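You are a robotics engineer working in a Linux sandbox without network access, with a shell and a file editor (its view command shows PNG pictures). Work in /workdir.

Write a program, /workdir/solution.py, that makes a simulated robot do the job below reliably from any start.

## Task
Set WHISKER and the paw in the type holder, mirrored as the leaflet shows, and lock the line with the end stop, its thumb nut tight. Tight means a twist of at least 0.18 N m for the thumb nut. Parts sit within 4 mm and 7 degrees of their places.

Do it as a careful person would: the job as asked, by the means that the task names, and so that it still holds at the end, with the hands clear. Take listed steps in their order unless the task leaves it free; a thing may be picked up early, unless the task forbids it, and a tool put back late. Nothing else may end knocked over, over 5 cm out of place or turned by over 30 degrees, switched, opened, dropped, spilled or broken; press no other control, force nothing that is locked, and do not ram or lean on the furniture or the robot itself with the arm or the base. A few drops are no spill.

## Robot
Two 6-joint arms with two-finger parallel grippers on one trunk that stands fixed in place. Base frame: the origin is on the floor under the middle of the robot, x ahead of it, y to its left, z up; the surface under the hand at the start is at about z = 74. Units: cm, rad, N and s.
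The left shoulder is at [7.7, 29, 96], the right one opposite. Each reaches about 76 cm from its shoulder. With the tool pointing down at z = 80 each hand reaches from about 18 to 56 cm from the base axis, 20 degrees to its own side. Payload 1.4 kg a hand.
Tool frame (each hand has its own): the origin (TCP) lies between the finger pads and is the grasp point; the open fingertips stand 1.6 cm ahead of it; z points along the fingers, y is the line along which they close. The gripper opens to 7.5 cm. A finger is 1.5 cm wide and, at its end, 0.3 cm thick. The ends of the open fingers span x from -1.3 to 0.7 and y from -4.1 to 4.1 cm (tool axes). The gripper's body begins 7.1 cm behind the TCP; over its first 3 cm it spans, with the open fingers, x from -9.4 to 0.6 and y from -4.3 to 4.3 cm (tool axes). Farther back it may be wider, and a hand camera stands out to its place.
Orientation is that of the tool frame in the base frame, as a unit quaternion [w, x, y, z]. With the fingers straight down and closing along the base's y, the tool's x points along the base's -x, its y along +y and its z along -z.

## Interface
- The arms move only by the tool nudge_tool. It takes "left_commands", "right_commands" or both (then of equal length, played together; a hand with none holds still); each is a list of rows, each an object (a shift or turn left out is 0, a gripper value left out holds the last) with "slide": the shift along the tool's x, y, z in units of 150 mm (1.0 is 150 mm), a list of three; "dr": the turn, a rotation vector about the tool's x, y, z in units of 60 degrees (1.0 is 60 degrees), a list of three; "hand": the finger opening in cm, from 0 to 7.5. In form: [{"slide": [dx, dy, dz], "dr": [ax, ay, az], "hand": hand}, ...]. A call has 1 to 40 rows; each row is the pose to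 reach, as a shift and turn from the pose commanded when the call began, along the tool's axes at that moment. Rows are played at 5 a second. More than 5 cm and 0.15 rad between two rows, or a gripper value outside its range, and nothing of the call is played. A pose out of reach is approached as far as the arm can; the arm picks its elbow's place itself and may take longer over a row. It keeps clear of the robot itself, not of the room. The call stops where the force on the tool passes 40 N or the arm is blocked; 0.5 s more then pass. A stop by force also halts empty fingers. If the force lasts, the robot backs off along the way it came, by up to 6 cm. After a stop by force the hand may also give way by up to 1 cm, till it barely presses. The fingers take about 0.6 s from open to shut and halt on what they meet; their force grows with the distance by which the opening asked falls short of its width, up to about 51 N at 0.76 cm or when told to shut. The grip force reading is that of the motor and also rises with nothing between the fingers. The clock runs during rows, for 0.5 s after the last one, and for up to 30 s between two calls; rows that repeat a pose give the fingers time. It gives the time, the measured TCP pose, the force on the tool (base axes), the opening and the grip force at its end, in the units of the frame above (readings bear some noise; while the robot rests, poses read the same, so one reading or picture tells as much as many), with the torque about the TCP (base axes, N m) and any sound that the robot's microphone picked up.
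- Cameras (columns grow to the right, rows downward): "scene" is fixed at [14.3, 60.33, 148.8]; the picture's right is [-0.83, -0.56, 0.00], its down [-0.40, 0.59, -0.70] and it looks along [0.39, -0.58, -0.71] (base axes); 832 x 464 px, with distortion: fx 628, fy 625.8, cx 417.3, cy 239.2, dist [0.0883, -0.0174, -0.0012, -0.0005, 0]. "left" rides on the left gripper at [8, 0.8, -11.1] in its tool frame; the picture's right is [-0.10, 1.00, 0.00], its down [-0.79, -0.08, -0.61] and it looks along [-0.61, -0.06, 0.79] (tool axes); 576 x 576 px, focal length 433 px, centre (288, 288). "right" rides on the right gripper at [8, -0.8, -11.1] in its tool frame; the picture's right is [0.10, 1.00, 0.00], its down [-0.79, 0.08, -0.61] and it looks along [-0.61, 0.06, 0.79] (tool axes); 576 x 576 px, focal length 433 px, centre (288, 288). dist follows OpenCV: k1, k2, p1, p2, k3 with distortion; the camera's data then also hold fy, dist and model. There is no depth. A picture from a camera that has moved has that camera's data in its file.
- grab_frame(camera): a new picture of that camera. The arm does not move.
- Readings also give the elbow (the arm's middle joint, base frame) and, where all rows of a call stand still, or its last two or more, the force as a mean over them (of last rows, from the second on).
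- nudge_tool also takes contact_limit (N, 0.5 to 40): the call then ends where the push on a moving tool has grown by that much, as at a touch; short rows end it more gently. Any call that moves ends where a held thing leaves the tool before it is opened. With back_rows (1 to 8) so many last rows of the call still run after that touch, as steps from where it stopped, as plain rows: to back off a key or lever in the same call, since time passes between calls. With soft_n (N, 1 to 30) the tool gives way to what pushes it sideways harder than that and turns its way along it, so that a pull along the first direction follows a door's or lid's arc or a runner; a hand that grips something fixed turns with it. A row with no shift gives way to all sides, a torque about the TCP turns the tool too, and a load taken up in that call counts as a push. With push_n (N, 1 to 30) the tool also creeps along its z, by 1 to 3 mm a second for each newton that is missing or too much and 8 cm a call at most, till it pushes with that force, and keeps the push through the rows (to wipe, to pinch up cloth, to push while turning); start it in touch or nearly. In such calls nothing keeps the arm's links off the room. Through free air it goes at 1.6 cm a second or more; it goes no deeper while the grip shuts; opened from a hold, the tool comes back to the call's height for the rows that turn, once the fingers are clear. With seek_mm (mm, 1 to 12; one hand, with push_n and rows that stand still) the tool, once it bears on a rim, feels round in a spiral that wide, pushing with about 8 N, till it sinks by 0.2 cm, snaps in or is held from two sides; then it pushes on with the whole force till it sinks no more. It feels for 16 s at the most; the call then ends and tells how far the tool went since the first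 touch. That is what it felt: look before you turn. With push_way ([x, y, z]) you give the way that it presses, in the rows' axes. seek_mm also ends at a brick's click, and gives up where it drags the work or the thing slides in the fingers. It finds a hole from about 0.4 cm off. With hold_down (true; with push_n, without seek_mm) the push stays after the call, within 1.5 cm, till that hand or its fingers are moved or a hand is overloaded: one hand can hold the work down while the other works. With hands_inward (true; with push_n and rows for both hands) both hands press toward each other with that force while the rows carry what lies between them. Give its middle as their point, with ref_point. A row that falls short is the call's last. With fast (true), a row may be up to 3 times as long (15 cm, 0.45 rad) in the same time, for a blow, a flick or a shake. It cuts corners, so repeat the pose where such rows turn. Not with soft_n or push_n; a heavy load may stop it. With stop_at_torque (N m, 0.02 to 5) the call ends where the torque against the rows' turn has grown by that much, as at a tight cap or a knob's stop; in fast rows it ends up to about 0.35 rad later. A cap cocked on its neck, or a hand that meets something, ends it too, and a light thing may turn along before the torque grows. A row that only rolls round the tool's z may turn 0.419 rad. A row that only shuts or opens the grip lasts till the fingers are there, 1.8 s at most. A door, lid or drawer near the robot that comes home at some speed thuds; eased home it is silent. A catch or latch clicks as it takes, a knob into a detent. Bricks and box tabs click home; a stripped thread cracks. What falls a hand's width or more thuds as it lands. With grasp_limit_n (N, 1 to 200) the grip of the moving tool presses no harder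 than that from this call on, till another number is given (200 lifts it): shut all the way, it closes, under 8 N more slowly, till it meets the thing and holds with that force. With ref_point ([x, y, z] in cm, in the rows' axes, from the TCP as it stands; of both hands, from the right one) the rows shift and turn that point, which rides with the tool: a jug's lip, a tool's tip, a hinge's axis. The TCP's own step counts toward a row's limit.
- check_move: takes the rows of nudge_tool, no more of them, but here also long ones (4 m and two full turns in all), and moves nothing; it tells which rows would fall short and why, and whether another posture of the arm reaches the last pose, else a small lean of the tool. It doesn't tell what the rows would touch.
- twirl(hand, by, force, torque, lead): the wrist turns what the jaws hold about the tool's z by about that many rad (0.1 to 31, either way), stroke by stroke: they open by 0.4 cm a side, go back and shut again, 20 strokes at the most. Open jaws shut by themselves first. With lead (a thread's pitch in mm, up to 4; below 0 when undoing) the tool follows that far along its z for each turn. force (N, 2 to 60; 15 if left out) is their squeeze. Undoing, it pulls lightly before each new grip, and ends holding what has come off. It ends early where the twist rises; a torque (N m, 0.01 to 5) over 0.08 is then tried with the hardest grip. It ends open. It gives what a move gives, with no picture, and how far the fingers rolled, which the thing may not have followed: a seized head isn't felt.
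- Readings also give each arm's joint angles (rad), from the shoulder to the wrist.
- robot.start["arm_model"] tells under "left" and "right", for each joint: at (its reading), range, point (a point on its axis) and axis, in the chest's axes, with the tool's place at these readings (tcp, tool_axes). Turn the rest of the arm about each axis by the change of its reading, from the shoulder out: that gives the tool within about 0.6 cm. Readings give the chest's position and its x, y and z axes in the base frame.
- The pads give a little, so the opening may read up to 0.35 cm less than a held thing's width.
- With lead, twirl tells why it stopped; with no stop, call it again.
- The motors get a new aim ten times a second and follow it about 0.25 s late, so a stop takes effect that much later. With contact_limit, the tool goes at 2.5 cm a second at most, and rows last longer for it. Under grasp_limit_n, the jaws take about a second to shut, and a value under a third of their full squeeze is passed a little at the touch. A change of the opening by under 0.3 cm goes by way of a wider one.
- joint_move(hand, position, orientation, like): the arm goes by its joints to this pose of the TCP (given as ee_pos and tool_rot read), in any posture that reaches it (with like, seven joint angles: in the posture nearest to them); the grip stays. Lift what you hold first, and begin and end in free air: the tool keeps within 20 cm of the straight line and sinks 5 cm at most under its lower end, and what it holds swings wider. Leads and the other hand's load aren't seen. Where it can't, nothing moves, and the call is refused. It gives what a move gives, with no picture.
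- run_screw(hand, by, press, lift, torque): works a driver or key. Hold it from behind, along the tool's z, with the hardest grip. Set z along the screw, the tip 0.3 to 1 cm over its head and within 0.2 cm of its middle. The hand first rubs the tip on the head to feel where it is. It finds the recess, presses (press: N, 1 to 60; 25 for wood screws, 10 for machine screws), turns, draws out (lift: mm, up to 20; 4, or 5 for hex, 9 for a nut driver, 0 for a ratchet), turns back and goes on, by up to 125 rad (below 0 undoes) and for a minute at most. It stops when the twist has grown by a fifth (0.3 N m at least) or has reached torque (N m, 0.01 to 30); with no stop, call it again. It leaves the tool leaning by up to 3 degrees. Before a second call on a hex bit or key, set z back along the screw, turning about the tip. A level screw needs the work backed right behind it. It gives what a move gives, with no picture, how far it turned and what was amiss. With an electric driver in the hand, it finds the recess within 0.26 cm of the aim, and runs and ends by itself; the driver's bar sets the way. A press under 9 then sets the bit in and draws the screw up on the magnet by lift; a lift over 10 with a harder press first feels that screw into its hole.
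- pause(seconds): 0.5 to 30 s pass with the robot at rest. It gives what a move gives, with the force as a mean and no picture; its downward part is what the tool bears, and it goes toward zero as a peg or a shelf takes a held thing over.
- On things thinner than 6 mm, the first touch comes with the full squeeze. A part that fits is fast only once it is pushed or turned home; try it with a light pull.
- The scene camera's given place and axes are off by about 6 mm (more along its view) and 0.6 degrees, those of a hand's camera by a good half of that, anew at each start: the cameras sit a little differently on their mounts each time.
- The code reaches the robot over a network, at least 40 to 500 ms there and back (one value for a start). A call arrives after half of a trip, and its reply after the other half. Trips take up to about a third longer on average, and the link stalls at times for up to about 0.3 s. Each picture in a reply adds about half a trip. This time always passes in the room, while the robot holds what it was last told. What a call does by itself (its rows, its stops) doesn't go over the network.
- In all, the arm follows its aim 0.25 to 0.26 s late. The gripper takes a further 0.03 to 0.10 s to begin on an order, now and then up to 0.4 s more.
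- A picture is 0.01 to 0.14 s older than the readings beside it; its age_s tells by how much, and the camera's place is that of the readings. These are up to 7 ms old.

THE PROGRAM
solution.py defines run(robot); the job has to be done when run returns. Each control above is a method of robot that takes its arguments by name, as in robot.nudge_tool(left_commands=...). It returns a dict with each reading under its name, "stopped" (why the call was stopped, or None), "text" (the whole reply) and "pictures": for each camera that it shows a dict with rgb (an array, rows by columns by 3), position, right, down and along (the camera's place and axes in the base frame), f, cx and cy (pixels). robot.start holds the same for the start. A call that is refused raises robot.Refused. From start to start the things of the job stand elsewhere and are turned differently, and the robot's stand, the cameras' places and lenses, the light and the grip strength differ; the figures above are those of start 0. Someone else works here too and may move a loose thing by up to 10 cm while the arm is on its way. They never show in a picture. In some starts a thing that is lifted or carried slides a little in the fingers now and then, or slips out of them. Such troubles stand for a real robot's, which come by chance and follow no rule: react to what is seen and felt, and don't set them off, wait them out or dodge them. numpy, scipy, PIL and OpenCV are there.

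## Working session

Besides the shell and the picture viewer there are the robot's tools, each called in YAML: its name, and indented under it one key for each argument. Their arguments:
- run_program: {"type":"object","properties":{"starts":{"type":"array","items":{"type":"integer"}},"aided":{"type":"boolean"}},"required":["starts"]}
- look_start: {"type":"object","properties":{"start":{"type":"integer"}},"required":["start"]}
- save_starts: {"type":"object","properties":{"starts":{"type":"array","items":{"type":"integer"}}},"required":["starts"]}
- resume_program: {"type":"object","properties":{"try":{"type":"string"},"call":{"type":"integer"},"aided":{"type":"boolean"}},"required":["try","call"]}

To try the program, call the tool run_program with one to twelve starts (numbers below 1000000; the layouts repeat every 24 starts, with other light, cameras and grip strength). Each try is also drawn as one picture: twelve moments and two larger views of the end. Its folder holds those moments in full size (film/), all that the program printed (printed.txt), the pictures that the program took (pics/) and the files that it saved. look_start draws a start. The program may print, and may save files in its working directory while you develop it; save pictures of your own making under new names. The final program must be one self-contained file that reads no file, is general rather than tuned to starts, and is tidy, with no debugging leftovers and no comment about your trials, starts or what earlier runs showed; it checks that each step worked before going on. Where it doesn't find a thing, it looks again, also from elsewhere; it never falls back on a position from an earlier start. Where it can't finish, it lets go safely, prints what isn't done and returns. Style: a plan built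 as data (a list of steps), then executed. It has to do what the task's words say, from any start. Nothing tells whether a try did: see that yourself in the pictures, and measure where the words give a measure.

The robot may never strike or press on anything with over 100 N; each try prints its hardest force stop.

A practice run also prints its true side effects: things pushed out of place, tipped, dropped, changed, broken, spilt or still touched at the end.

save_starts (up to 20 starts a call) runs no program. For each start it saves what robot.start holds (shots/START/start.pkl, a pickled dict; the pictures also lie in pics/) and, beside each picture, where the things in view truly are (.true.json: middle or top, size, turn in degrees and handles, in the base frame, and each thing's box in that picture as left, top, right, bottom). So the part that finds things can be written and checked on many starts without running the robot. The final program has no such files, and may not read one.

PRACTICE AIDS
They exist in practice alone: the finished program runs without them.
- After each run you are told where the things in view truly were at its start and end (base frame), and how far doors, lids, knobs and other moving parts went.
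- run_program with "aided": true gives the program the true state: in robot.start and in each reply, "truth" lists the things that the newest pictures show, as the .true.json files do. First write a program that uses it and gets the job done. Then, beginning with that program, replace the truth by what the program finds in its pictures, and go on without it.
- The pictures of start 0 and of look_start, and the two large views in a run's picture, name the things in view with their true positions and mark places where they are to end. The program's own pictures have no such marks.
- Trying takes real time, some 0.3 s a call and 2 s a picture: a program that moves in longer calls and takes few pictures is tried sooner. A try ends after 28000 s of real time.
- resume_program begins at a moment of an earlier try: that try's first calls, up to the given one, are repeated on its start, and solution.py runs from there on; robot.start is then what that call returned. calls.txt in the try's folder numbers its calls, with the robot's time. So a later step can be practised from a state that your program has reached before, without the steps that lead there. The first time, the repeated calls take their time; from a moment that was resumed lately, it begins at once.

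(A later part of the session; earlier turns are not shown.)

```bash
cd /workdir && cat src/e_find.py src/f_bench.py
```

```text
# ---------------------------------------------------------------------------------- finding things

BENCH = (18.0, 86.0, -40.0, 60.0)


def grid(area, step):
    return np.arange(area[0], area[1], step), np.arange(area[2], area[3], step)


def find_mat(views):
    """The red mat's least and greatest x and y."""
    xs, ys = grid(BENCH, 0.25)
    votes = np.zeros((len(ys), len(xs)))
    for view in views:
        rgb, valid = view.plan(shift(z=TABLE), xs, ys)
        r, g, b = np.moveaxis(np.log(rgb + 5), 2, 0)
        red = (r - g > 0.17) & (g - b < 0.75 * (r - g) - 0.02)
        distance = np.hypot(np.hypot(xs[None] - view.pose[0, 3], ys[:, None] - view.pose[1, 3]), 20)
        votes += np.where(red, 1, -1) * valid / distance ** 4
    labels, count = ndimage.label(ndimage.binary_opening(votes > 0, iterations=4))
    if count == 0:
        return None
    mat = labels == np.bincount(labels[labels > 0]).argmax()
    along, across = mat.sum(0), mat.sum(1)
    return np.r_[xs[along > 0.3 * along.max()][[0, -1]], ys[across > 0.3 * across.max()][[0, -1]]]


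def guess_holder(view, area):
    """The pose, up to a half turn, of the grey patch that is most like the holder."""
    step = 0.4
    xs, ys = grid(np.add(area, [-12, 12, -12, 12]), step)
    rgb, valid = view.plan(shift(z=TABLE + 1.6), xs, ys)
    r, g, b = np.moveaxis(rgb, 2, 0)
    light = r + g + b + 30
    colour = np.maximum(r - b, 1.3 * np.abs(r - g)) / light
    grey = (np.clip(np.minimum((0.1 - colour) / 0.03, (light - 200) / 50), -1, 1) * valid).astype(np.float32)
    x, y = np.meshgrid(*[np.arange(-32, 33) * step] * 2)
    best = (-1, None)
    for yaw in np.arange(0, 180, 3) * DEG:
        out = np.maximum(np.abs(x * np.cos(yaw) + y * np.sin(yaw)) - 9.7,
                         np.abs(y * np.cos(yaw) - x * np.sin(yaw)) - 3.4)
        inside, around = out < 0, (out > 0.3) & (out < 1.8)
        kernel = (inside / inside.sum() - around / around.sum()).astype(np.float32)
        _, score, _, (i, j) = cv2.minMaxLoc(cv2.filter2D(grey, -1, kernel)[30:-30, 30:-30])
        if score > best[0]:
            best = score, flat(xs[i + 30], ys[j + 30], yaw)
    return best[1]


def fit_holder(view, guess, others=()):
    """Fit the holder from a rough guess. others: shapes that hide it, with their poses."""
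    fit = view.fit(HOLDER, guess, [0.6, 0.5, 0.6, 0.04, 0.04, 0.03], others, reach=16)
    return view.fit(HOLDER, fit.pose, [0.25, 0.15, 0.3, 0.02, 0.02, 0.01], others, reach=6)


def label_ink(view, pose):
    """How much print shows where the holder's label would be."""
    rgb, valid = view.plan(pose @ shift(z=PLATE), np.arange(-1, 6, 0.05), np.arange(-2.75, -2.3, 0.1))
    tone = np.log(rgb[..., 1] + 20)
    ripple = np.abs(tone - ndimage.gaussian_filter1d(tone, 8, axis=1))
    return float((ripple * ndimage.binary_erosion(valid, np.ones((1, 31)))).mean())


def is_brass(rgb):
    r, g, b = np.moveaxis(np.log(rgb + 5), -1, 0)
    return (g - b > 0.52) & (r - g > -0.05) & (r - g < 0.85)


def is_black(rgb):
    r, g, b = np.moveaxis(np.log(rgb + 5), -1, 0)
    return (g - b < 0.35) & (((np.abs(r - g) < 0.15) & (np.abs(g - b) < 0.14) & (g < np.log(125))) | (g < np.log(36)))


def patches(view, area, colour, height):
    """The middles of the patches of this colour, for things of that height."""
    xs, ys = grid(area, 0.15)
    rgb, valid = view.plan(shift(z=TABLE + height / 2), xs, ys)
    mask = ndimage.binary_closing(colour(rgb) & valid, iterations=2).astype(np.float32)
    mass = cv2.GaussianBlur(mask, (0, 0), 6)
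    peaks = (mass == ndimage.maximum_filter(mass, 13)) & (mass > 0.16) & (mass < 0.97)
    spots = [(xs[i], ys[j]) for j, i in zip(*np.nonzero(peaks))]
    return [spot for spot in spots if np.linalg.norm(view.pose[:3, 3] - [*spot, TABLE]) < 48]


def glyph_template(part, yaw=0.0):
    """The relief and the extent of the face on a grid of 29 x 29 points, 0.1 cm apart."""
    x, y = np.meshgrid(*[np.arange(-14, 15, dtype=np.float32) / 10] * 2)
    u, v = np.float32([x * np.cos(yaw) + y * np.sin(yaw), y * np.cos(yaw) - x * np.sin(yaw)])
    relief = cv2.remap(part.glyph, 200 + 100 * u, 200 + 100 * v, cv2.INTER_LINEAR)
    return relief.ravel(), ((np.abs(u) < part.size[0] / 2) & (np.abs(v) < DEPTH / 2)).ravel()


def correlate(pictures, reliefs, faces):
    """The correlation of each picture with each relief within its face."""
    count = faces.sum(1)
    reliefs = (reliefs - ((reliefs * faces).sum(1) / count)[:, None]) * faces
    spread = np.maximum(pictures ** 2 @ faces.T - (pictures @ faces.T) ** 2 / count, 0) + 15 ** 2 * count
    return pictures @ reliefs.T / np.sqrt(spread * (reliefs ** 2).sum(1))


def read_glyph(view, spot, types):
    """The three types whose faces are most like what stands near this spot, each with a rough pose."""
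    steps = np.arange(-26, 27) / 10
    rgb, _ = view.plan(shift(*spot, TABLE + RELIEF), steps, steps)
    windows = np.lib.stride_tricks.sliding_window_view(rgb[..., 1], (29, 29)).reshape(-1, 29 * 29)
    yaws, found = np.arange(36) * 10 * DEG, []
    for part in types:
        scores = correlate(windows, *map(np.float32, zip(*[glyph_template(part, yaw) for yaw in yaws])))
        j, i, k = np.unravel_index(scores.argmax(), (25, 25, 36))
        found.append((scores.max(), part, flat(spot[0] + (i - 12) / 10, spot[1] + (j - 12) / 10, yaws[k])))
    return [entry[1:] for entry in sorted(found, key=lambda entry: -entry[0])[:3] if entry[0] > 0.5]


def likeness(view, part, pose):
    """How well the top of the part shows there, from 0 to 1."""
    if part.glyph is not None:
        steps = np.arange(-14, 15) / 10
        rgb, valid = view.plan(pose @ shift(z=RELIEF), steps, steps)
        relief, face = glyph_template(part)
        face = face & valid.ravel()
        if face.sum() < 40:
            return 0.0
        return float(correlate(rgb[..., 1].reshape(1, -1), relief[None], np.float32(face[None]))[0, 0])

    def colours(*circle):
        return view.sample(view.rgb, view.pixels(carry(pose, ring(*circle))))

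    if part.alike == 0:
        top, hole = colours(0.8, part.size[2]), colours(0.1, part.size[2])
        dark = np.clip((0.9 - hole[:, 1].mean() / (top[:, 1].mean() + 1)) / 0.35, 0, 1)
        return float((top[:, 1] > 1.25 * top[:, 2] + 10).mean() * dark)
    return float(is_black(colours(0.65, part.size[2], 0.8)).mean() * (1 - is_black(colours(3.0, 0.7)).mean()))


def fit_part(view, part, guess, others=()):
    """Fit a part that rests on something from a rough guess. Its support includes its likeness."""
    spin = 1e-4 if part.alike == 0 else 0.06
    fit = view.fit(part.shape, guess, [0.2, 0.2, 0.25, 0.01, 0.01, spin], others, reach=7)
    if fit.support > 0:
        fit.support *= max(likeness(view, part, fit.pose), 0) ** 0.5
    return fit


def find_parts(view, area, parts):
    """Every sight of an upright part in this picture, as (part, fit)."""
    stop, nut = parts["end stop"], parts["thumb nut"]
    types = [part for part in parts.values() if part.glyph is not None]
    guesses = [read_glyph(view, spot, types) + [(nut, view.scan(nut.shape, [flat(*spot, 0)], 1.2))]
               for spot in patches(view, area, is_brass, 2.0)]
    for spot in patches(view, area, is_black, 1.4):
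        pose = view.scan(stop.shape, [flat(*spot, yaw) for yaw in np.arange(0, 360, 7.5) * DEG], 1.3)
        guesses.append([(stop, pose), (stop, pose @ turn(z=np.pi))])
    sights = [max(((part, fit_part(view, part, pose)) for part, pose in rivals), key=lambda s: s[1].support)
              for rivals in guesses]
    return [(part, fit) for part, fit in sights if fit.support > 0.58 and fit.shown > 0.8]


# ---------------------------------------------------------------------------------- the bench

LEAFLET_GAP, LEAFLET_LEAN = 5.0, 25 * DEG
HOVER = 6.0


class Bench:
    """What is known of the work place, and the moves and looks that keep it up to date."""

    def __init__(self, robot):
        self.calibration = Calibration()
        self.arms = [Arm(robot, hand, self.calibration) for hand in HANDS]
        self.parts = make_parts()
        self.fitted = {}
        self.mat = None
        self.active = None

    @property
    def holder(self):
        return self.calibration.holder

    @property
    def area(self):
        return self.mat + [-5, 5.5, -9, 9]

    def line(self, holder=None, but=None):
        """The shapes and poses of the parts that are in the holder."""
        holder = self.holder if holder is None else holder
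        return [(part.shape, holder @ place) for part, place in self.fitted.items() if part is not but]

    def loose(self, but=None):
        return [(part.shape, part.pose) for part in self.parts.values()
                if part.pose is not None and part is not but and part not in self.fitted]

    def before_leaflet(self, points):
        """How far these points stay in front of the leaflet that leans back behind the mat."""
        foot = (58.0 if self.mat is None else self.mat[1]) + LEAFLET_GAP
        return np.min(foot + (points[:, 2] - TABLE) * np.tan(LEAFLET_LEAN) - points[:, 0])

    def room(self, pose, opening, things):
        """The least distance of the hand in this pose from the things, the bench and the leaflet."""
        fingers = carry(pose, np.vstack(both_fingers(FINGER_POINTS, opening)))
        body = carry(pose, BODY_POINTS)
        least = min(self.before_leaflet(fingers), self.before_leaflet(body) - 1, body[:, 2].min() - TABLE - 1)
        for points, margin in ((fingers, 0), (body, 0.8)):
            points = points[points[:, 2] < TABLE + STUD_TOP + 1.5]
            for shape, place in things if len(points) else ():
                if apart(place, pose) < 22:
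                    least = min(least, shape.distance(carry(inverse(place), points)) - margin)
        return least

    def travel(self, arm, pose, opening=None):
        """Bring the hand to this pose over all that stands on the bench, with the other one out of the way."""
        if self.active is not arm:
            self.park(self.arms[1 - self.arms.index(arm)])
            self.active = arm
        self.fly(arm, pose, opening)

    def fly(self, arm, pose, opening=None):
        floor = min(pose[2, 3], TABLE + HOVER + 2.8)
        if arm.pose[2, 3] < floor - 1.5 and apart(arm.pose, pose) > 2:
            self.rise(arm, floor - arm.pose[2, 3])
        path = arm.line(arm.reach(pose))
        for i, q in enumerate(path[:-1]):
            tool = self.calibration.tool(arm.hand, q - arm.droop)
            points = carry(tool, np.vstack([BODY_POINTS, *both_fingers(FINGER_LINE, OPEN)]))
            back, up = max(0, 1.5 - self.before_leaflet(points)), max(0, floor - tool[2, 3])
            safer = arm.solve(shift(-back, 0, up) @ tool, 0.02)
            path[i] = q if safer is None else safer + arm.droop
        if not arm.play(path, opening):
            raise Setback(f"the {arm.hand} arm was stopped on its way")

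    def rise(self, arm, height):
        for back in (0, 1, 2, 4):
            pose = shift(-back, 0, height) @ arm.pose
            if arm.solve(pose, 0.02) is not None:
                return arm.move(pose)
        return False

    def park(self, arm):
        pose = shift(22, 40 * arm.side, 98) @ pointing(0.5 * arm.side, 0)
        if apart(arm.pose, pose) > 4:
            self.fly(arm, pose)

    def outlook(self, arm, point, distance, heading=None):
        """A pose from which the arm's camera has this point well in view, or None."""
        if heading is None:
            heading = arm.bearing(point)
        for farther, tilt in itertools.product((0, 6, 12, 20), (0, 15, 30, 42)):
            spot = carry(arm.eye, np.array([0, -0.34, 0.94]) * (distance + farther))
            pose = shift(*point) @ pointing(heading, tilt * DEG) @ shift(*-spot)
            if pose[2, 3] > TABLE + HOVER + 2 and arm.solve(pose, 0.15) is not None and self.room(pose, OPEN, []) > 2:
                return pose
        return None

    def gaze(self, arm, point, distance, heading=None):
        pose = self.outlook(arm, point, distance, heading)
        if pose is None:
            return None
        self.travel(arm, pose, OPEN)
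        return arm.look()

    def nearest_arm(self, point):
        return min(self.arms, key=lambda arm: np.hypot(*(point - arm.shoulder)[:2]))

    def spot_holder(self, view, others=()):
        """The holder's fit in this picture, wherever it lies, or None. The calibration learns from it."""
        others = [*others, *self.line()]
        fit = fit_holder(view, self.holder, others)
        if fit.support < 0.68:
            guess = guess_holder(view, self.area)
            if abs(wrap(yaw_of(guess) - yaw_of(self.holder))) > np.pi / 2:
                guess = guess @ turn(z=np.pi)
            rival = fit_holder(view, guess, others[:len(others) - len(self.fitted)] + self.line(guess))
            if rival.support > fit.support + 0.08 and rival.shown > 0.35:
                fit = rival
        seen = inverse(view.pose) @ fit.pose
        if fit.support < 0.56 or fit.shown < 0.15 or not self.calibration.see_holder(view, fit):
            return None
        view.arm.aim_view(view)
        fit.pose = view.pose @ seen
        return fit

    def get_to_know(self):
        """Look the bench over, find the mat and the holder, and calibrate both arms on the holder."""
        views = []
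        for arm, y in zip(self.arms[::-1], (-6, 28)):
            own = [self.gaze(arm, (x, y, TABLE), 36, 0) for x in (32, 48, 63)]
            arm.find_fingers(own)
            views += own
        self.mat = find_mat(views)
        if self.mat is None:
            raise Setback("the mat wasn't found")
        sights = [(view, fit_holder(view, guess_holder(view, self.mat))) for view in views]
        view, fit = max(sights, key=lambda sight: sight[1].support * min(sight[1].shown, 0.7))
        if fit.support < 0.56:
            raise Setback("the holder wasn't found")
        self.calibration.loosen_holder(10, 1, fit.pose)
        sights = [(view, self.spot_holder(view))]
        for arm in self.arms:
            for heading, distance in ((-60, 25), (0, 30), (60, 25)):
                middle = carry(self.holder, HOLDER.middle)
                view = self.gaze(arm, middle, distance, arm.bearing(middle) + heading * DEG)
                if view is not None:
                    sights.append((view, self.spot_holder(view)))
                    views.append(view)
        vote = 0
        for view, fit in sights:
            if fit is not None:
                other = fit_holder(view, fit.pose @ turn(z=np.pi))
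                vote += fit.support - other.support + 2 * (label_ink(view, fit.pose) - label_ink(view, other.pose))
        if vote < 0:
            self.calibration.state[-1] += np.pi
        for view in views:
            view.arm.aim_view(view)
        self.mat = find_mat(views)
        self.take_stock(views)
        print('vote',round(vote,2),'mat',self.mat,'missing',[n for n,p in self.parts.items() if p.pose is None]) #D

    def take_stock(self, views):
        """Note each missing part where these pictures show it best."""
        best = {part: -1 for part in self.parts.values() if part.pose is None and part not in self.fitted}
        for view in views:
            for part, fit in find_parts(view, self.area, self.parts):
                merit = fit.support - 0.01 * np.linalg.norm(fit.pose[:3, 3] - view.pose[:3, 3])
                if merit > best.get(part, 1):
                    best[part], part.pose = merit, levelled(fit.pose)

    def search(self, part):
        """Look for a missing part: first about where it was lost, then all over, then from other sides."""
        area = self.area
        points = list(box(np.linspace(area[0] + 7, area[1] - 7, 3), np.linspace(area[2] + 9, area[3] - 9, 3), (TABLE,)))
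        looks = [(point, 28, swing) for swing in (0, 0.9) for point in points]
        if part.lost is not None:
            looks.sort(key=lambda look: (look[2], np.linalg.norm(look[0] - part.lost)))
            looks = [(part.lost + [x, 0, 0], 33, 0) for x in (-4, 7)] + looks
        for point, distance, swing in looks:
            if part.pose is not None:
                return
            arm = self.nearest_arm(point)
            view = self.gaze(arm, point, distance, arm.bearing(point) + swing * arm.side)
            if view is not None:
                self.take_stock([view])
        if part.pose is None:
            raise Setback(f"the {part.name} wasn't found")
```

```bash
cd /workdir && cat src/g_hands.py src/z_dev.py exp/second.py tools/build.py tools/show.py tools/rerun.py tools/replay.py
```

```text
# ---------------------------------------------------------------------------------- choosing grasps

LEAD = 0.7


@dataclass(eq=False)
class Grasp:
    """A way to hold a part: the tool's pose in the part's frame, the width held, whether the part can
    be set in the holder like that, and how awkward it is."""
    arm: Arm
    pose: np.ndarray
    width: float
    final: bool
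    cost: float


def finger_span(pose, top):
    """How far along x a pad in this pose reaches at the least and the most below that height."""
    points = carry(pose, FINGER_POINTS[np.abs(FINGER_POINTS[:, 1]) < 1e-6])
    xs = points[points[:, 2] < top, 0]
    return xs.min(), xs.max()


def grasps(arms, part):
    """The grasps from above. On a type that is to be set, the pads stay behind its leading side."""
    tips = {"end stop": 0.75, "thumb nut": 0.5}.get(part.name, 1.15)
    for quarter, tilt in itertools.product(range(4 if part.alike else 1), (0, 15, 30, 42, -15)):
        across = quarter % 2 == 1
        length, width = part.size[1::-1] if across else part.size[:2]
        pose = pointing(0, tilt * DEG)
        pose = shift(z=tips - carry(pose, FINGER_LINE)[:, 2].min()) @ pose
        offset = -np.mean(finger_span(pose, tips + 0.65))
        if part.glyph is not None and not across:
            low, high = finger_span(pose, RELIEF)
            offset = min(offset, length / 2 - 0.12 - high) if quarter == 0 else max(offset, 0.12 - length / 2 - low)
        if abs(carry(pose, FINGER_LINE[2:4])[:, 0].mean() + offset) < length / 2 - 0.05:
            pose = turn(z=quarter * np.pi / 2) @ shift(offset) @ pose
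            for arm in arms:
                yield Grasp(arm, pose, width, not across and (part.alike or tilt == 0), (tilt / 20) ** 2 + 0.3 * (tilt < 0))


def aliases(part, pose):
    """The poses that are the same as this one for a part of that symmetry."""
    count = part.alike or 12
    return [pose @ turn(z=2 * np.pi * k / count) for k in range(count)]


class Planner:
    """Finds out how a part gets into the holder: at once, or by way of a spot where it is gripped anew."""

    def __init__(self, bench):
        self.bench = bench

    def effort(self, grasp, pose, things, spare):
        """How awkward the grasp is on a part in this pose, with the fingers opened by spare; inf if it won't do."""
        tool = pose @ grasp.pose
        high = grasp.arm.solve(shift(z=TABLE + HOVER - pose[2, 3]) @ tool, 0.09)
        if high is None or grasp.arm.solve(tool, 0.09) is None:
            return np.inf
        room = self.bench.room(tool, grasp.width + spare, things)
        if room < 0.15:
            return np.inf
        tight = np.maximum(0.35 - np.minimum(high - LOWEST, HIGHEST - high), 0).sum()
        return grasp.cost + 3 * tight + 0.15 * abs(high[5]) + 3 * max(0.8 - room, 0)

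    def takes(self, part, ways, pose):
        """The grasps that work on the part when it stands loose in this pose, as (effort, grasp, alias)."""
        things = [*self.bench.loose(part), (HOLDER, self.bench.holder), *self.bench.line(but=part)]
        options = [(self.effort(grasp, alias, things, 1.2), grasp, alias)
                   for grasp in ways for alias in aliases(part, pose)]
        return sorted((option for option in options if option[0] < np.inf), key=lambda option: option[0])

    def sets(self, part, ways, holder):
        """The grasps with which the part can be set in the holder, as (effort, grasp, place)."""
        places = [part.place] if part.alike else aliases(part, part.place)
        options = [(max(self.effort(grasp, holder @ shift(-back) @ place, self.bench.loose(part), 1.0)
                        for back in (-1.0, LEAD)), grasp, place) for grasp in ways if grasp.final for place in places]
        return sorted((option for option in options if option[0] < np.inf), key=lambda option: option[0])

    def free_spots(self, part):
        """Poses in which the part could be put down on the mat, clear of all else, in random order."""
        bench, rng = self.bench, np.random.default_rng(0)
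        for _ in range(1500):
            x, y = rng.uniform(bench.mat[::2] + 2.5, bench.mat[1::2] - 2.5)
            spot = flat(x, y, rng.uniform(-np.pi, np.pi))
            things = [*bench.loose(part), (HOLDER, bench.holder)]
            if all(shape.distance(carry(inverse(place), [(x, y, TABLE + 0.5)])) > 2 + part.size[0] / 2
                   for shape, place in things):
                yield spot

    def route(self, part):
        """The part's next move, as (grasp, pose to take it in, where to put it, whether that is its place)."""
        ways = list(grasps(self.bench.arms, part))
        takes, sets = self.takes(part, ways, part.pose), self.sets(part, ways, self.bench.holder)
        best, route = np.inf, None
        for (first, grasp, alias), (last, same, place) in itertools.product(takes, sets):
            if grasp is same and first + last < best:
                best, route = first + last, (grasp, alias, place, True)
        if not takes or not sets:
            return None
        firsts = {grasp: (effort, alias) for effort, grasp, alias in takes[:6][::-1]}
        lasts = {grasp: effort for effort, grasp, _ in sets[::-1] if effort < sets[0][0] + 2}
        least = takes[0][0] + sets[0][0] + 4
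        for count, spot in enumerate(self.free_spots(part)):
            if best < least + 0.5 + 0.04 * count:
                break
            onward = [effort + lasts[grasp] for effort, grasp, _ in self.takes(part, lasts, spot)]
            for effort, grasp, alias in self.takes(part, firsts, spot) if onward else ():
                total = firsts[grasp][0] + effort + min(onward) + 4 + 0.02 * apart(spot, part.pose)
                if total < best:
                    best, route = total, (grasp, firsts[grasp][1], alias, False)
        print('route',part.name,'%.1f'%best,'n',count,route and (route[0].arm.hand,'tilt %.0f'%(np.arccos(-route[0].pose[2,2])/DEG),'q %.0f'%(np.arctan2(route[0].pose[0,1],route[0].pose[1,1])/DEG),route[3] or route[2][:2,3])) #D
        return route


# ---------------------------------------------------------------------------------- handling

class Hold:
    """A part in a hand, from when it is picked up until it is let go."""

    def __init__(self, bench, part, grasp):
        self.bench, self.part, self.grasp, self.arm = bench, part, grasp, grasp.arm
        self.held = self.holder = None

    def find(self, radius):
        """Take a picture and find the loose part near where it is thought to be."""
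        part, view = self.part, self.arm.look()
        yaws = [0] if part.alike == 0 or radius < 1 else np.arange(-15, 16, 5) * DEG
        guess = view.scan(part.shape, [part.pose @ turn(z=yaw) for yaw in yaws], radius)
        flips = [0, np.pi] if part.alike == 1 else [0]
        fit = max((fit_part(view, part, guess @ turn(z=yaw)) for yaw in flips), key=lambda fit: fit.support)
        d=to_vector(inverse(part.pose)@fit.pose); print('  near',part.name,'%.2f %.2f'%(fit.support,fit.shown),d[:3],'%.1f'%(d[5]/DEG),'z %.2f'%fit.pose[2,3]) #D
        if fit.support < 0.6 or fit.shown < 0.4:
            part.lose(part.pose)
            self.bench.take_stock([view])
            raise Setback(f"the {part.name} isn't where it was")
        turned = abs(wrap(yaw_of(fit.pose) - yaw_of(part.pose)))
        part.pose = levelled(fit.pose, fit.pose[2, 3])
        if turned > 0.5:
            raise Setback(f"the {part.name} faces another way")

    def pick(self):
        arm, part, grasp = self.arm, self.part, self.grasp
        self.bench.travel(arm, shift(z=HOVER) @ levelled(part.pose) @ grasp.pose, OPEN)
        self.find(2.0)
        arm.ease(shift(z=1.9) @ part.pose @ grasp.pose, grasp.width + 2.4, pace=1.0)
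        self.find(0.5)
        for _ in range(3):
            arm.ease(part.pose @ grasp.pose, grasp.width + 1.2)
            miss = (arm.pose - part.pose @ grasp.pose)[:3, 3]
            print('  down',miss) #D
            if np.abs(miss).max() < 0.16:
                break
        arm.grip(0, 20)
        if abs(arm.opening - grasp.width + 0.1) > 0.35:
            raise Setback(f"the fingers missed the {part.name}")
        self.held = Fit(inverse(grasp.pose), cov=np.diag(self.play()) ** 2)
        arm.ease(shift(z=1.5) @ arm.pose, pace=0.6)
        self.bench.rise(arm, HOVER - 1.5)
        self.see_part(arm.look())
        print('  ',self.dbg) #D

    def play(self):
        """How far the part may lie off in the fingers: it can slide on the pads and turn about their normal."""
        across = np.abs(self.grasp.pose[:3, 1])
        return np.r_[0.25 - 0.2 * across, 0.008 + 0.04 * across] * [1, 1, 1, 1, 1, 1 if self.part.alike else 0.01]

    def see_part(self, view, others=()):
        """Check how the part lies between the fingers."""
        tool = view.pose @ inverse(self.arm.eye)
        fit = view.fit(self.part.shape, tool @ self.held.pose, self.play(), others, reach=14)
        d=to_vector(inverse(tool@self.held.pose)@fit.pose); self.dbg='hold %.2f %.2f %s %.1f'%(fit.support,fit.shown,d[:3],np.linalg.norm(d[3:])/DEG) #D
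        if fit.support < 0.5:
            print(self.dbg) #D
            raise Setback(f"the {self.part.name} isn't in the hand as it should be")
        fit.pose = inverse(tool) @ fit.pose
        self.held = self.held.follow(fit, self.part.shape, self.play() / 10)

    def see_holder(self, drift=0.03):
        """Take a picture of the part over the holder. Gives its shift and turn from its place."""
        bench, view = self.bench, self.arm.look()
        if self.holder is None:
            self.see_part(view)
            self.holder = bench.spot_holder(view, [(self.part.shape, self.arm.pose @ self.held.pose)])
            if self.holder is None:
                raise Setback("the holder isn't where it was")
            fit=self.holder; d=np.zeros(6) #D
        else:
            line = bench.line(self.holder.pose, self.part)
            self.see_part(view, [(HOLDER, self.holder.pose), *line])
            fit = view.fit(HOLDER, self.holder.pose, [0.1 + drift, 0.1 + drift, 0.1, 0.01, 0.01, 0.01 + drift / 10],
                           [(self.part.shape, self.arm.pose @ self.held.pose), *line], reach=10)
            d=to_vector(inverse(self.holder.pose)@fit.pose) #D
            if fit.support < 0.5:
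                raise Setback("the holder isn't where it was")
            self.holder = self.holder.follow(fit, HOLDER, [drift, drift, 0.03, 0.004, 0.004, drift / 7])
        off = to_vector(inverse(self.holder.pose @ self.place) @ self.arm.pose @ self.held.pose)
        off = np.r_[self.place[:3, :3] @ off[:3], self.place[:3, :3] @ off[3:]]
        print('  ',self.dbg,'| holder %.2f'%fit.support,d[:3],'sd %.2f'%np.sqrt(self.holder.cov[0,0]),'| at',off[:3],(off[3:]/DEG).round(1),TRUE(self.part,off)) #D
        return off

    def over(self, x, y, z):
        """The tool's pose that has the part so far from its place, along the holder's axes."""
        holder = self.bench.holder if self.holder is None else self.holder.pose
        return holder @ shift(x, y, z) @ self.place @ inverse(self.held.pose)

    def line_up(self, goal, slack):
        for _ in range(4):
            self.arm.ease(self.over(*goal), pace=0.8)
            off = self.see_holder()
            if np.all(np.abs(off[:3] - goal) < slack) and np.abs(off[3:]).max() < 1.5 * DEG:
                return

    def approach(self, place):
        self.place = place
        self.bench.travel(self.arm, self.over(0, 0, HOVER - place[2, 3]))
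        self.see_holder()

    def enter(self, x, rim, slack):
        """Line the part up over this rim and bring it past it. While it rests on the rim, steer it over."""
        height = rim - self.place[2, 3]
        for _ in range(3):
            self.line_up([x, 0, height + 0.7], slack)
            aim = np.array([x, 0.0])
            for _ in range(3):
                self.arm.ease(self.over(*aim, height - 0.7), pace=0.25, free=False)
                off = self.see_holder(0.08)
                if off[2] < height - 0.32:
                    return
                aim -= np.clip(1.3 * (off[:2] - [x, 0]), -0.35, 0.35)
        raise Setback(f"the {self.part.name} doesn't go in")

    def seat(self, x):
        """Lower the part in the channel till it or the fingertips rest, and shift it to x."""
        tips = carry(inverse(self.held.pose), FINGER_LINE)[:, 2].min()
        height = max(0.0, RAIL_TOP - PLATE - tips)
        for depth in (0, 0.6, 1.2):
            self.arm.ease(self.over(x, 0, height - depth), pace=0.25, free=False)
            if self.see_holder(0.15)[2] < height + 0.35:
                return
        raise Setback(f"the {self.part.name} sticks in the channel")

    def let_go(self):
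        arm = self.arm
        arm.ease(arm.pose, free=False)
        arm.grip(arm.opening + 1.0)
        self.held = None
        arm.ease(shift(z=1.8) @ arm.pose, pace=0.6)
        arm.move(shift(z=3.5) @ arm.pose, OPEN)

    def put(self, spot):
        """Put the part down on the mat."""
        arm, part = self.arm, self.part
        self.bench.travel(arm, shift(z=HOVER) @ spot @ inverse(self.held.pose))
        self.see_part(arm.look())
        goal = spot @ inverse(self.held.pose)
        arm.ease(shift(z=1.3) @ goal, pace=1.0)
        for depth in (0.6, 1.2, 1.8):
            arm.ease(shift(z=-depth) @ goal, pace=0.3, free=False)
            print('  put',depth,(arm.pose-goal)[:3,3]) #D
            if arm.pose[2, 3] > goal[2, 3] - depth + 0.3:
                break
        part.pose = arm.pose @ self.held.pose
        part.pose = levelled(part.pose, part.pose[2, 3])
        self.let_go()
        self.find(1.0)

    def check_set(self):
        bench, part = self.bench, self.part
        bench.calibration.loosen_holder(0.2, 0.02)
        bench.fitted[part] = part.place
        view = self.arm.look()
        fit = bench.spot_holder(view)
        others = [(HOLDER, fit.pose), *bench.line(fit.pose, part)]
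        own = max((view.fit(part.shape, fit.pose @ shift(x) @ part.place, [0.15, 0.05, 0.05, 0.005, 0.005, 0.02], others, reach=5) for x in (0, -0.3, -0.6)), key=lambda f: f.support)
        e=to_vector(inverse(fit.pose@part.place)@own.pose); print('  SET',part.name,'%.2f %.2f %.2f'%(own.support,likeness(view,part,own.pose),fit.support),e[:3],e[3:]/DEG,TRUE(part,e)) #D
        bench.fitted[part] = shift(min(e[0],0)) @ part.place


import pickle as _pickle, traceback as _tb
class _Rec:
    def __init__(s, robot):
        s._r = robot; s.start = robot.start; s.Refused = robot.Refused; s.log = [('start', {}, s._slim(robot.start))]
    @staticmethod
    def _slim(r):
        r = dict(r)
        if 'pictures' in r: r['pictures'] = {c: {k: v for k, v in p.items() if k != 'rgb'} for c, p in r['pictures'].items()}
        return r
    def __getattr__(s, name):
        def f(**kw):
            try: r = getattr(s._r, name)(**kw)
            except s.Refused as e:
                s.log.append((name, kw, {'refused': str(e)})); raise
            s.log.append((name, kw, s._slim(r)))
            if r.get('stopped') or 'out of reach' in r.get('text', ''):
                print('   !!', len(s.log) - 1, r.get('stopped'), [x for x in r['text'].split('\n') if not x.startswith(('left_', 'right_', 'chest', 't:'))])
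            return r
        return f
def TRUE(part, off):
    try: log = _rec.log
    except NameError: return ''
    T = {}
    for _, _, r in log[-3:]:
        for t in r.get('truth') or []: T[t['name']] = t
    n = part.name if part.glyph is None else f'brass {part.name.lower()} type'
    if n not in T or 'type holder' not in T: return ''
    h, t = T['type holder'], T[n]
    p = carry(inverse(flat(*h['centre'][:2], h['yaw'] * DEG) @ part.place), t['centre']) - [0, 0, (RELIEF if part.glyph is not None else part.size[2]) / 2]
    return f'| err {off[:3] - p}'
_run = run
def run(robot):
    global _rec
    _rec = _Rec(robot)
    np.set_printoptions(precision=2, suppress=True, linewidth=200)
    try: _run(_rec)
    except Exception: print(_tb.format_exc()[-1500:])
    finally: _pickle.dump(_rec.log, open('log.pkl', 'wb'))

class Job:
    def __init__(self, robot):
        self.bench = Bench(robot)
        self.planner = Planner(self.bench)
        self.hold = None

    def fetch(self, part):
        """Bring the part over its place, gripping it anew on the way if need be."""
        for _ in range(4):
            for other in self.bench.parts.values():
                if other not in self.bench.fitted:
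                    self.bench.search(other)
            route = self.planner.route(part)
            if route is None:
                raise Setback(f"no arm can bring the {part.name} to its place")
            grasp, part.pose, goal, final = route
            self.hold = Hold(self.bench, part, grasp)
            self.hold.pick()
            if final:
                return self.hold.approach(goal)
            self.hold.put(goal)
        raise Setback(f"the {part.name} couldn't be gripped the right way")

    def recover(self):
        hold, self.hold = self.hold, None
        if hold is None: return
        arm = hold.arm
        self.bench.rise(arm, max(TABLE + HOVER + 2 - arm.pose[2, 3], 0))
        if hold.held is not None:
            print('HELD', arm.opening)
            raise RuntimeError('held')

    def set(self,name):
        bench=self.bench; part=bench.parts[name]
        self.fetch(part); hold=self.hold
        if part.glyph is not None:
            gap=min([0]+[(place-p.place)[0,3] for p,place in list(bench.fitted.items())[-1:]])
            hold.line_up([gap-LEAD,0,3.0],0.35); hold.enter(gap-LEAD,RAIL_TOP,[0.25,0.12,0.3]); hold.seat(0.5+0.1*len(bench.fitted))
        elif part.alike:
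            hold.line_up([0,0,4.5],0.35); hold.enter(0,STUD_TOP,[0.1,0.1,0.3]); hold.seat(0)
        else:
            hold.line_up([0,0,3.2],0.2); hold.line_up([0,0,2.0],[0.07,0.07,0.25]); 
            _pickle.dump((hold.arm.hand,hold.arm.aim,hold.arm.droop,hold.arm.eye,hold.arm.mount,bench.calibration.state,hold.holder.pose,hold.held.pose,hold.place),open('state.pkl','wb'))
            return
        hold.let_go(); hold.check_set()

def run(robot):
    job=Job(robot); job.bench.get_to_know()
    for name in job.bench.parts:
        for _ in range(4):
            try:
                job.set(name); break
            except Setback as e:
                print('SETBACK',e); job.recover()
import sys,glob
# usage: build.py final | build.py dev [extra files]
mode=sys.argv[1]; files=sorted(f for f in glob.glob('/workdir/src/[a-y]_*.py'))
if mode!='final': files+=sys.argv[2:]+['/workdir/src/z_dev.py']
s=''.join(l for f in files for l in open(f) if mode!='final' or not l.rstrip().endswith('#D')); compile(s,'solution','exec'); open('/workdir/solution.py','w').write(s); print(len(s.split('\n')),'lines')
# show.py run call[,call..] [crop x0,y0,x1,y1] [k]
import sys; sys.path.insert(0,'/workdir/tools')
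from replay import *
from mont import mont
g=load_all(); P=g['make_parts'](); S={n:p.shape for n,p in P.items()}; S['holder']=g['HOLDER']
R=Replay(sys.argv[1]); f='/tmp/fits_'+os.path.basename(R.dir)+'.pkl'; rec=pickle.load(open(f,'rb')) if os.path.exists(f) else []
x0,y0,x1,y1=map(int,sys.argv[3].split(',')) if len(sys.argv)>3 else (0,0,576,576); k=int(sys.argv[4]) if len(sys.argv)>4 else 1
ims=[]
for c in map(int,sys.argv[2].split(',')):
    while c not in R.files: c+=1
    pic=list(R.reply(c)['pictures'].values())[0]; v=g['View'](pic,np.eye(4))
    last={r['name']:r for r in rec if r['call']==c and r['name'] in S}
    im=draw(v,[(S[n],r['seen'],(0,255,0) if n=='holder' else (255,0,255)) for n,r in last.items()],k)[y0*k:y1*k,x0*k:x1*k].copy()
    cv2.putText(im,str(c)+' '+' '.join('%s %.2f'%(n,r['support']) for n,r in last.items()),(3,14),0,0.45,(0,255,255),1); ims.append(im)
mont(ims,min(len(ims),max(1,2000//ims[0].shape[1])),'/workdir/view/a.png')
# replays a run with its own solution.py; records every fit -> /tmp/fits_<run>.pkl
import sys; sys.path.insert(0,'/workdir/tools')
from replay import *
import types,io,contextlib
R=Replay(sys.argv[1]); m=types.ModuleType('sol'); sys.modules['sol']=m; g=m.__dict__
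os.chdir('/tmp'); exec(compile(open(R.dir+'/solution.py').read(),'solution.py','exec'),g)
names={}; mp=g['make_parts']
def make():
    P=mp(); names.update({id(p.shape):n for n,p in P.items()}); return P
g['make_parts']=make; names[id(g['HOLDER'])]='holder'
rec=[]; fit0=g['View'].fit; look0=g['Arm'].look
def look(s):
    v=look0(s); v.call=R.i; return v
def fit(s,shape,pose,*a,**k):
    f=fit0(s,shape,pose,*a,**k); C=np.linalg.inv(s.pose)
    rec.append(dict(call=getattr(s,'call',None),name=names.get(id(shape),'?'),cam=s.pose.copy(),guess=C@pose,seen=C@f.pose,support=f.support,shown=f.shown,cov=f.cov,eye=s.arm.eye,opening=s.arm.opening,hand=s.arm.hand)); return f
g['View'].fit=fit; g['Arm'].look=look
with contextlib.redirect_stdout(io.StringIO()) as out:
    try: g['run'](R)
    except Diverged as e: print('diverged',e)
print(out.getvalue()[-300:],R.i,len(R.log))
pickle.dump(rec,open('/tmp/fits_'+os.path.basename(R.dir)+'.pkl','wb'))
from dev import *
import os
class Diverged(BaseException): pass
class Replay:
    class Refused(Exception): pass
    def __init__(s,run):
        s.dir=run if os.path.isdir(run) else sorted(glob.glob(f'/workdir/runs/*{run}'))[-1]
        s.log=pickle.load(open(s.dir+'/log.pkl','rb')); s.i=0
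        F=sorted((f for f in glob.glob(s.dir+'/pics/*.png') if not os.path.basename(f).startswith('000')),key=lambda f:int(os.path.basename(f).split('_')[0]))
        s.files=dict(zip([i for i,l in enumerate(s.log) if l[0]=='grab_frame'],F)); s.start=s.reply(0)
    def reply(s,i):
        r=dict(s.log[i][2])
        if r.get('pictures'):
            r['pictures']={c:dict(p,rgb=cv2.imread(s.files[i] if i else f'{s.dir}/pics/000_{c}.png')[:,:,::-1].copy()) for c,p in r['pictures'].items()}
        return r
    def truth(s,i=None):
        T={}
        for _,_,r in s.log[:(s.i if i is None else i)+1]:
            for t in r.get('truth') or []: T[short(t['name'])]=t
        return T
    def __getattr__(s,name):
        def f(**kw):
            s.i+=1
            if s.i>=len(s.log) or s.log[s.i][0]!=name: raise Diverged(f'call {s.i} {name}')
            r=s.reply(s.i)
            if 'refused' in r: raise s.Refused(r['refused'])
            return r
        return f
def short(n):
    if n.startswith('brass') and n.endswith(' type'): n=n.split()[1]; return n if n=='paw' else n.upper()
    return n
def load_all(extra=()):
    g={'__name__':'sol'}
    import types; m=types.ModuleType('sol'); sys.modules['sol']=m; g=m.__dict__
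    for f in sorted(glob.glob('/workdir/src/[a-y]_*.py'))+list(extra): exec(compile(open(f).read(),f,'exec'),g)
    return g
def draw(v,items,k=1):
    im=np.clip(v.rgb[:,:,::-1]*(0.7+0.3*v.free[:,:,None]),0,255).astype(np.uint8); im=cv2.resize(im,None,fx=k,fy=k,interpolation=cv2.INTER_CUBIC)
    for shape,pose,*col in items:
        C=np.linalg.inv(pose)@v.pose; i=shape.seen_from(C[:3,3]); P=shape.points[i]@pose[:3,:3].T+pose[:3,3]
        for u,w in (v.pixels(P)+0.5)*k-0.5:
            if 0<=u<im.shape[1]-1 and 0<=w<im.shape[0]-1: im[int(round(w)):int(round(w))+2,int(round(u)):int(round(u))+2]=col[0] if col else (0,255,0)
    return im
```

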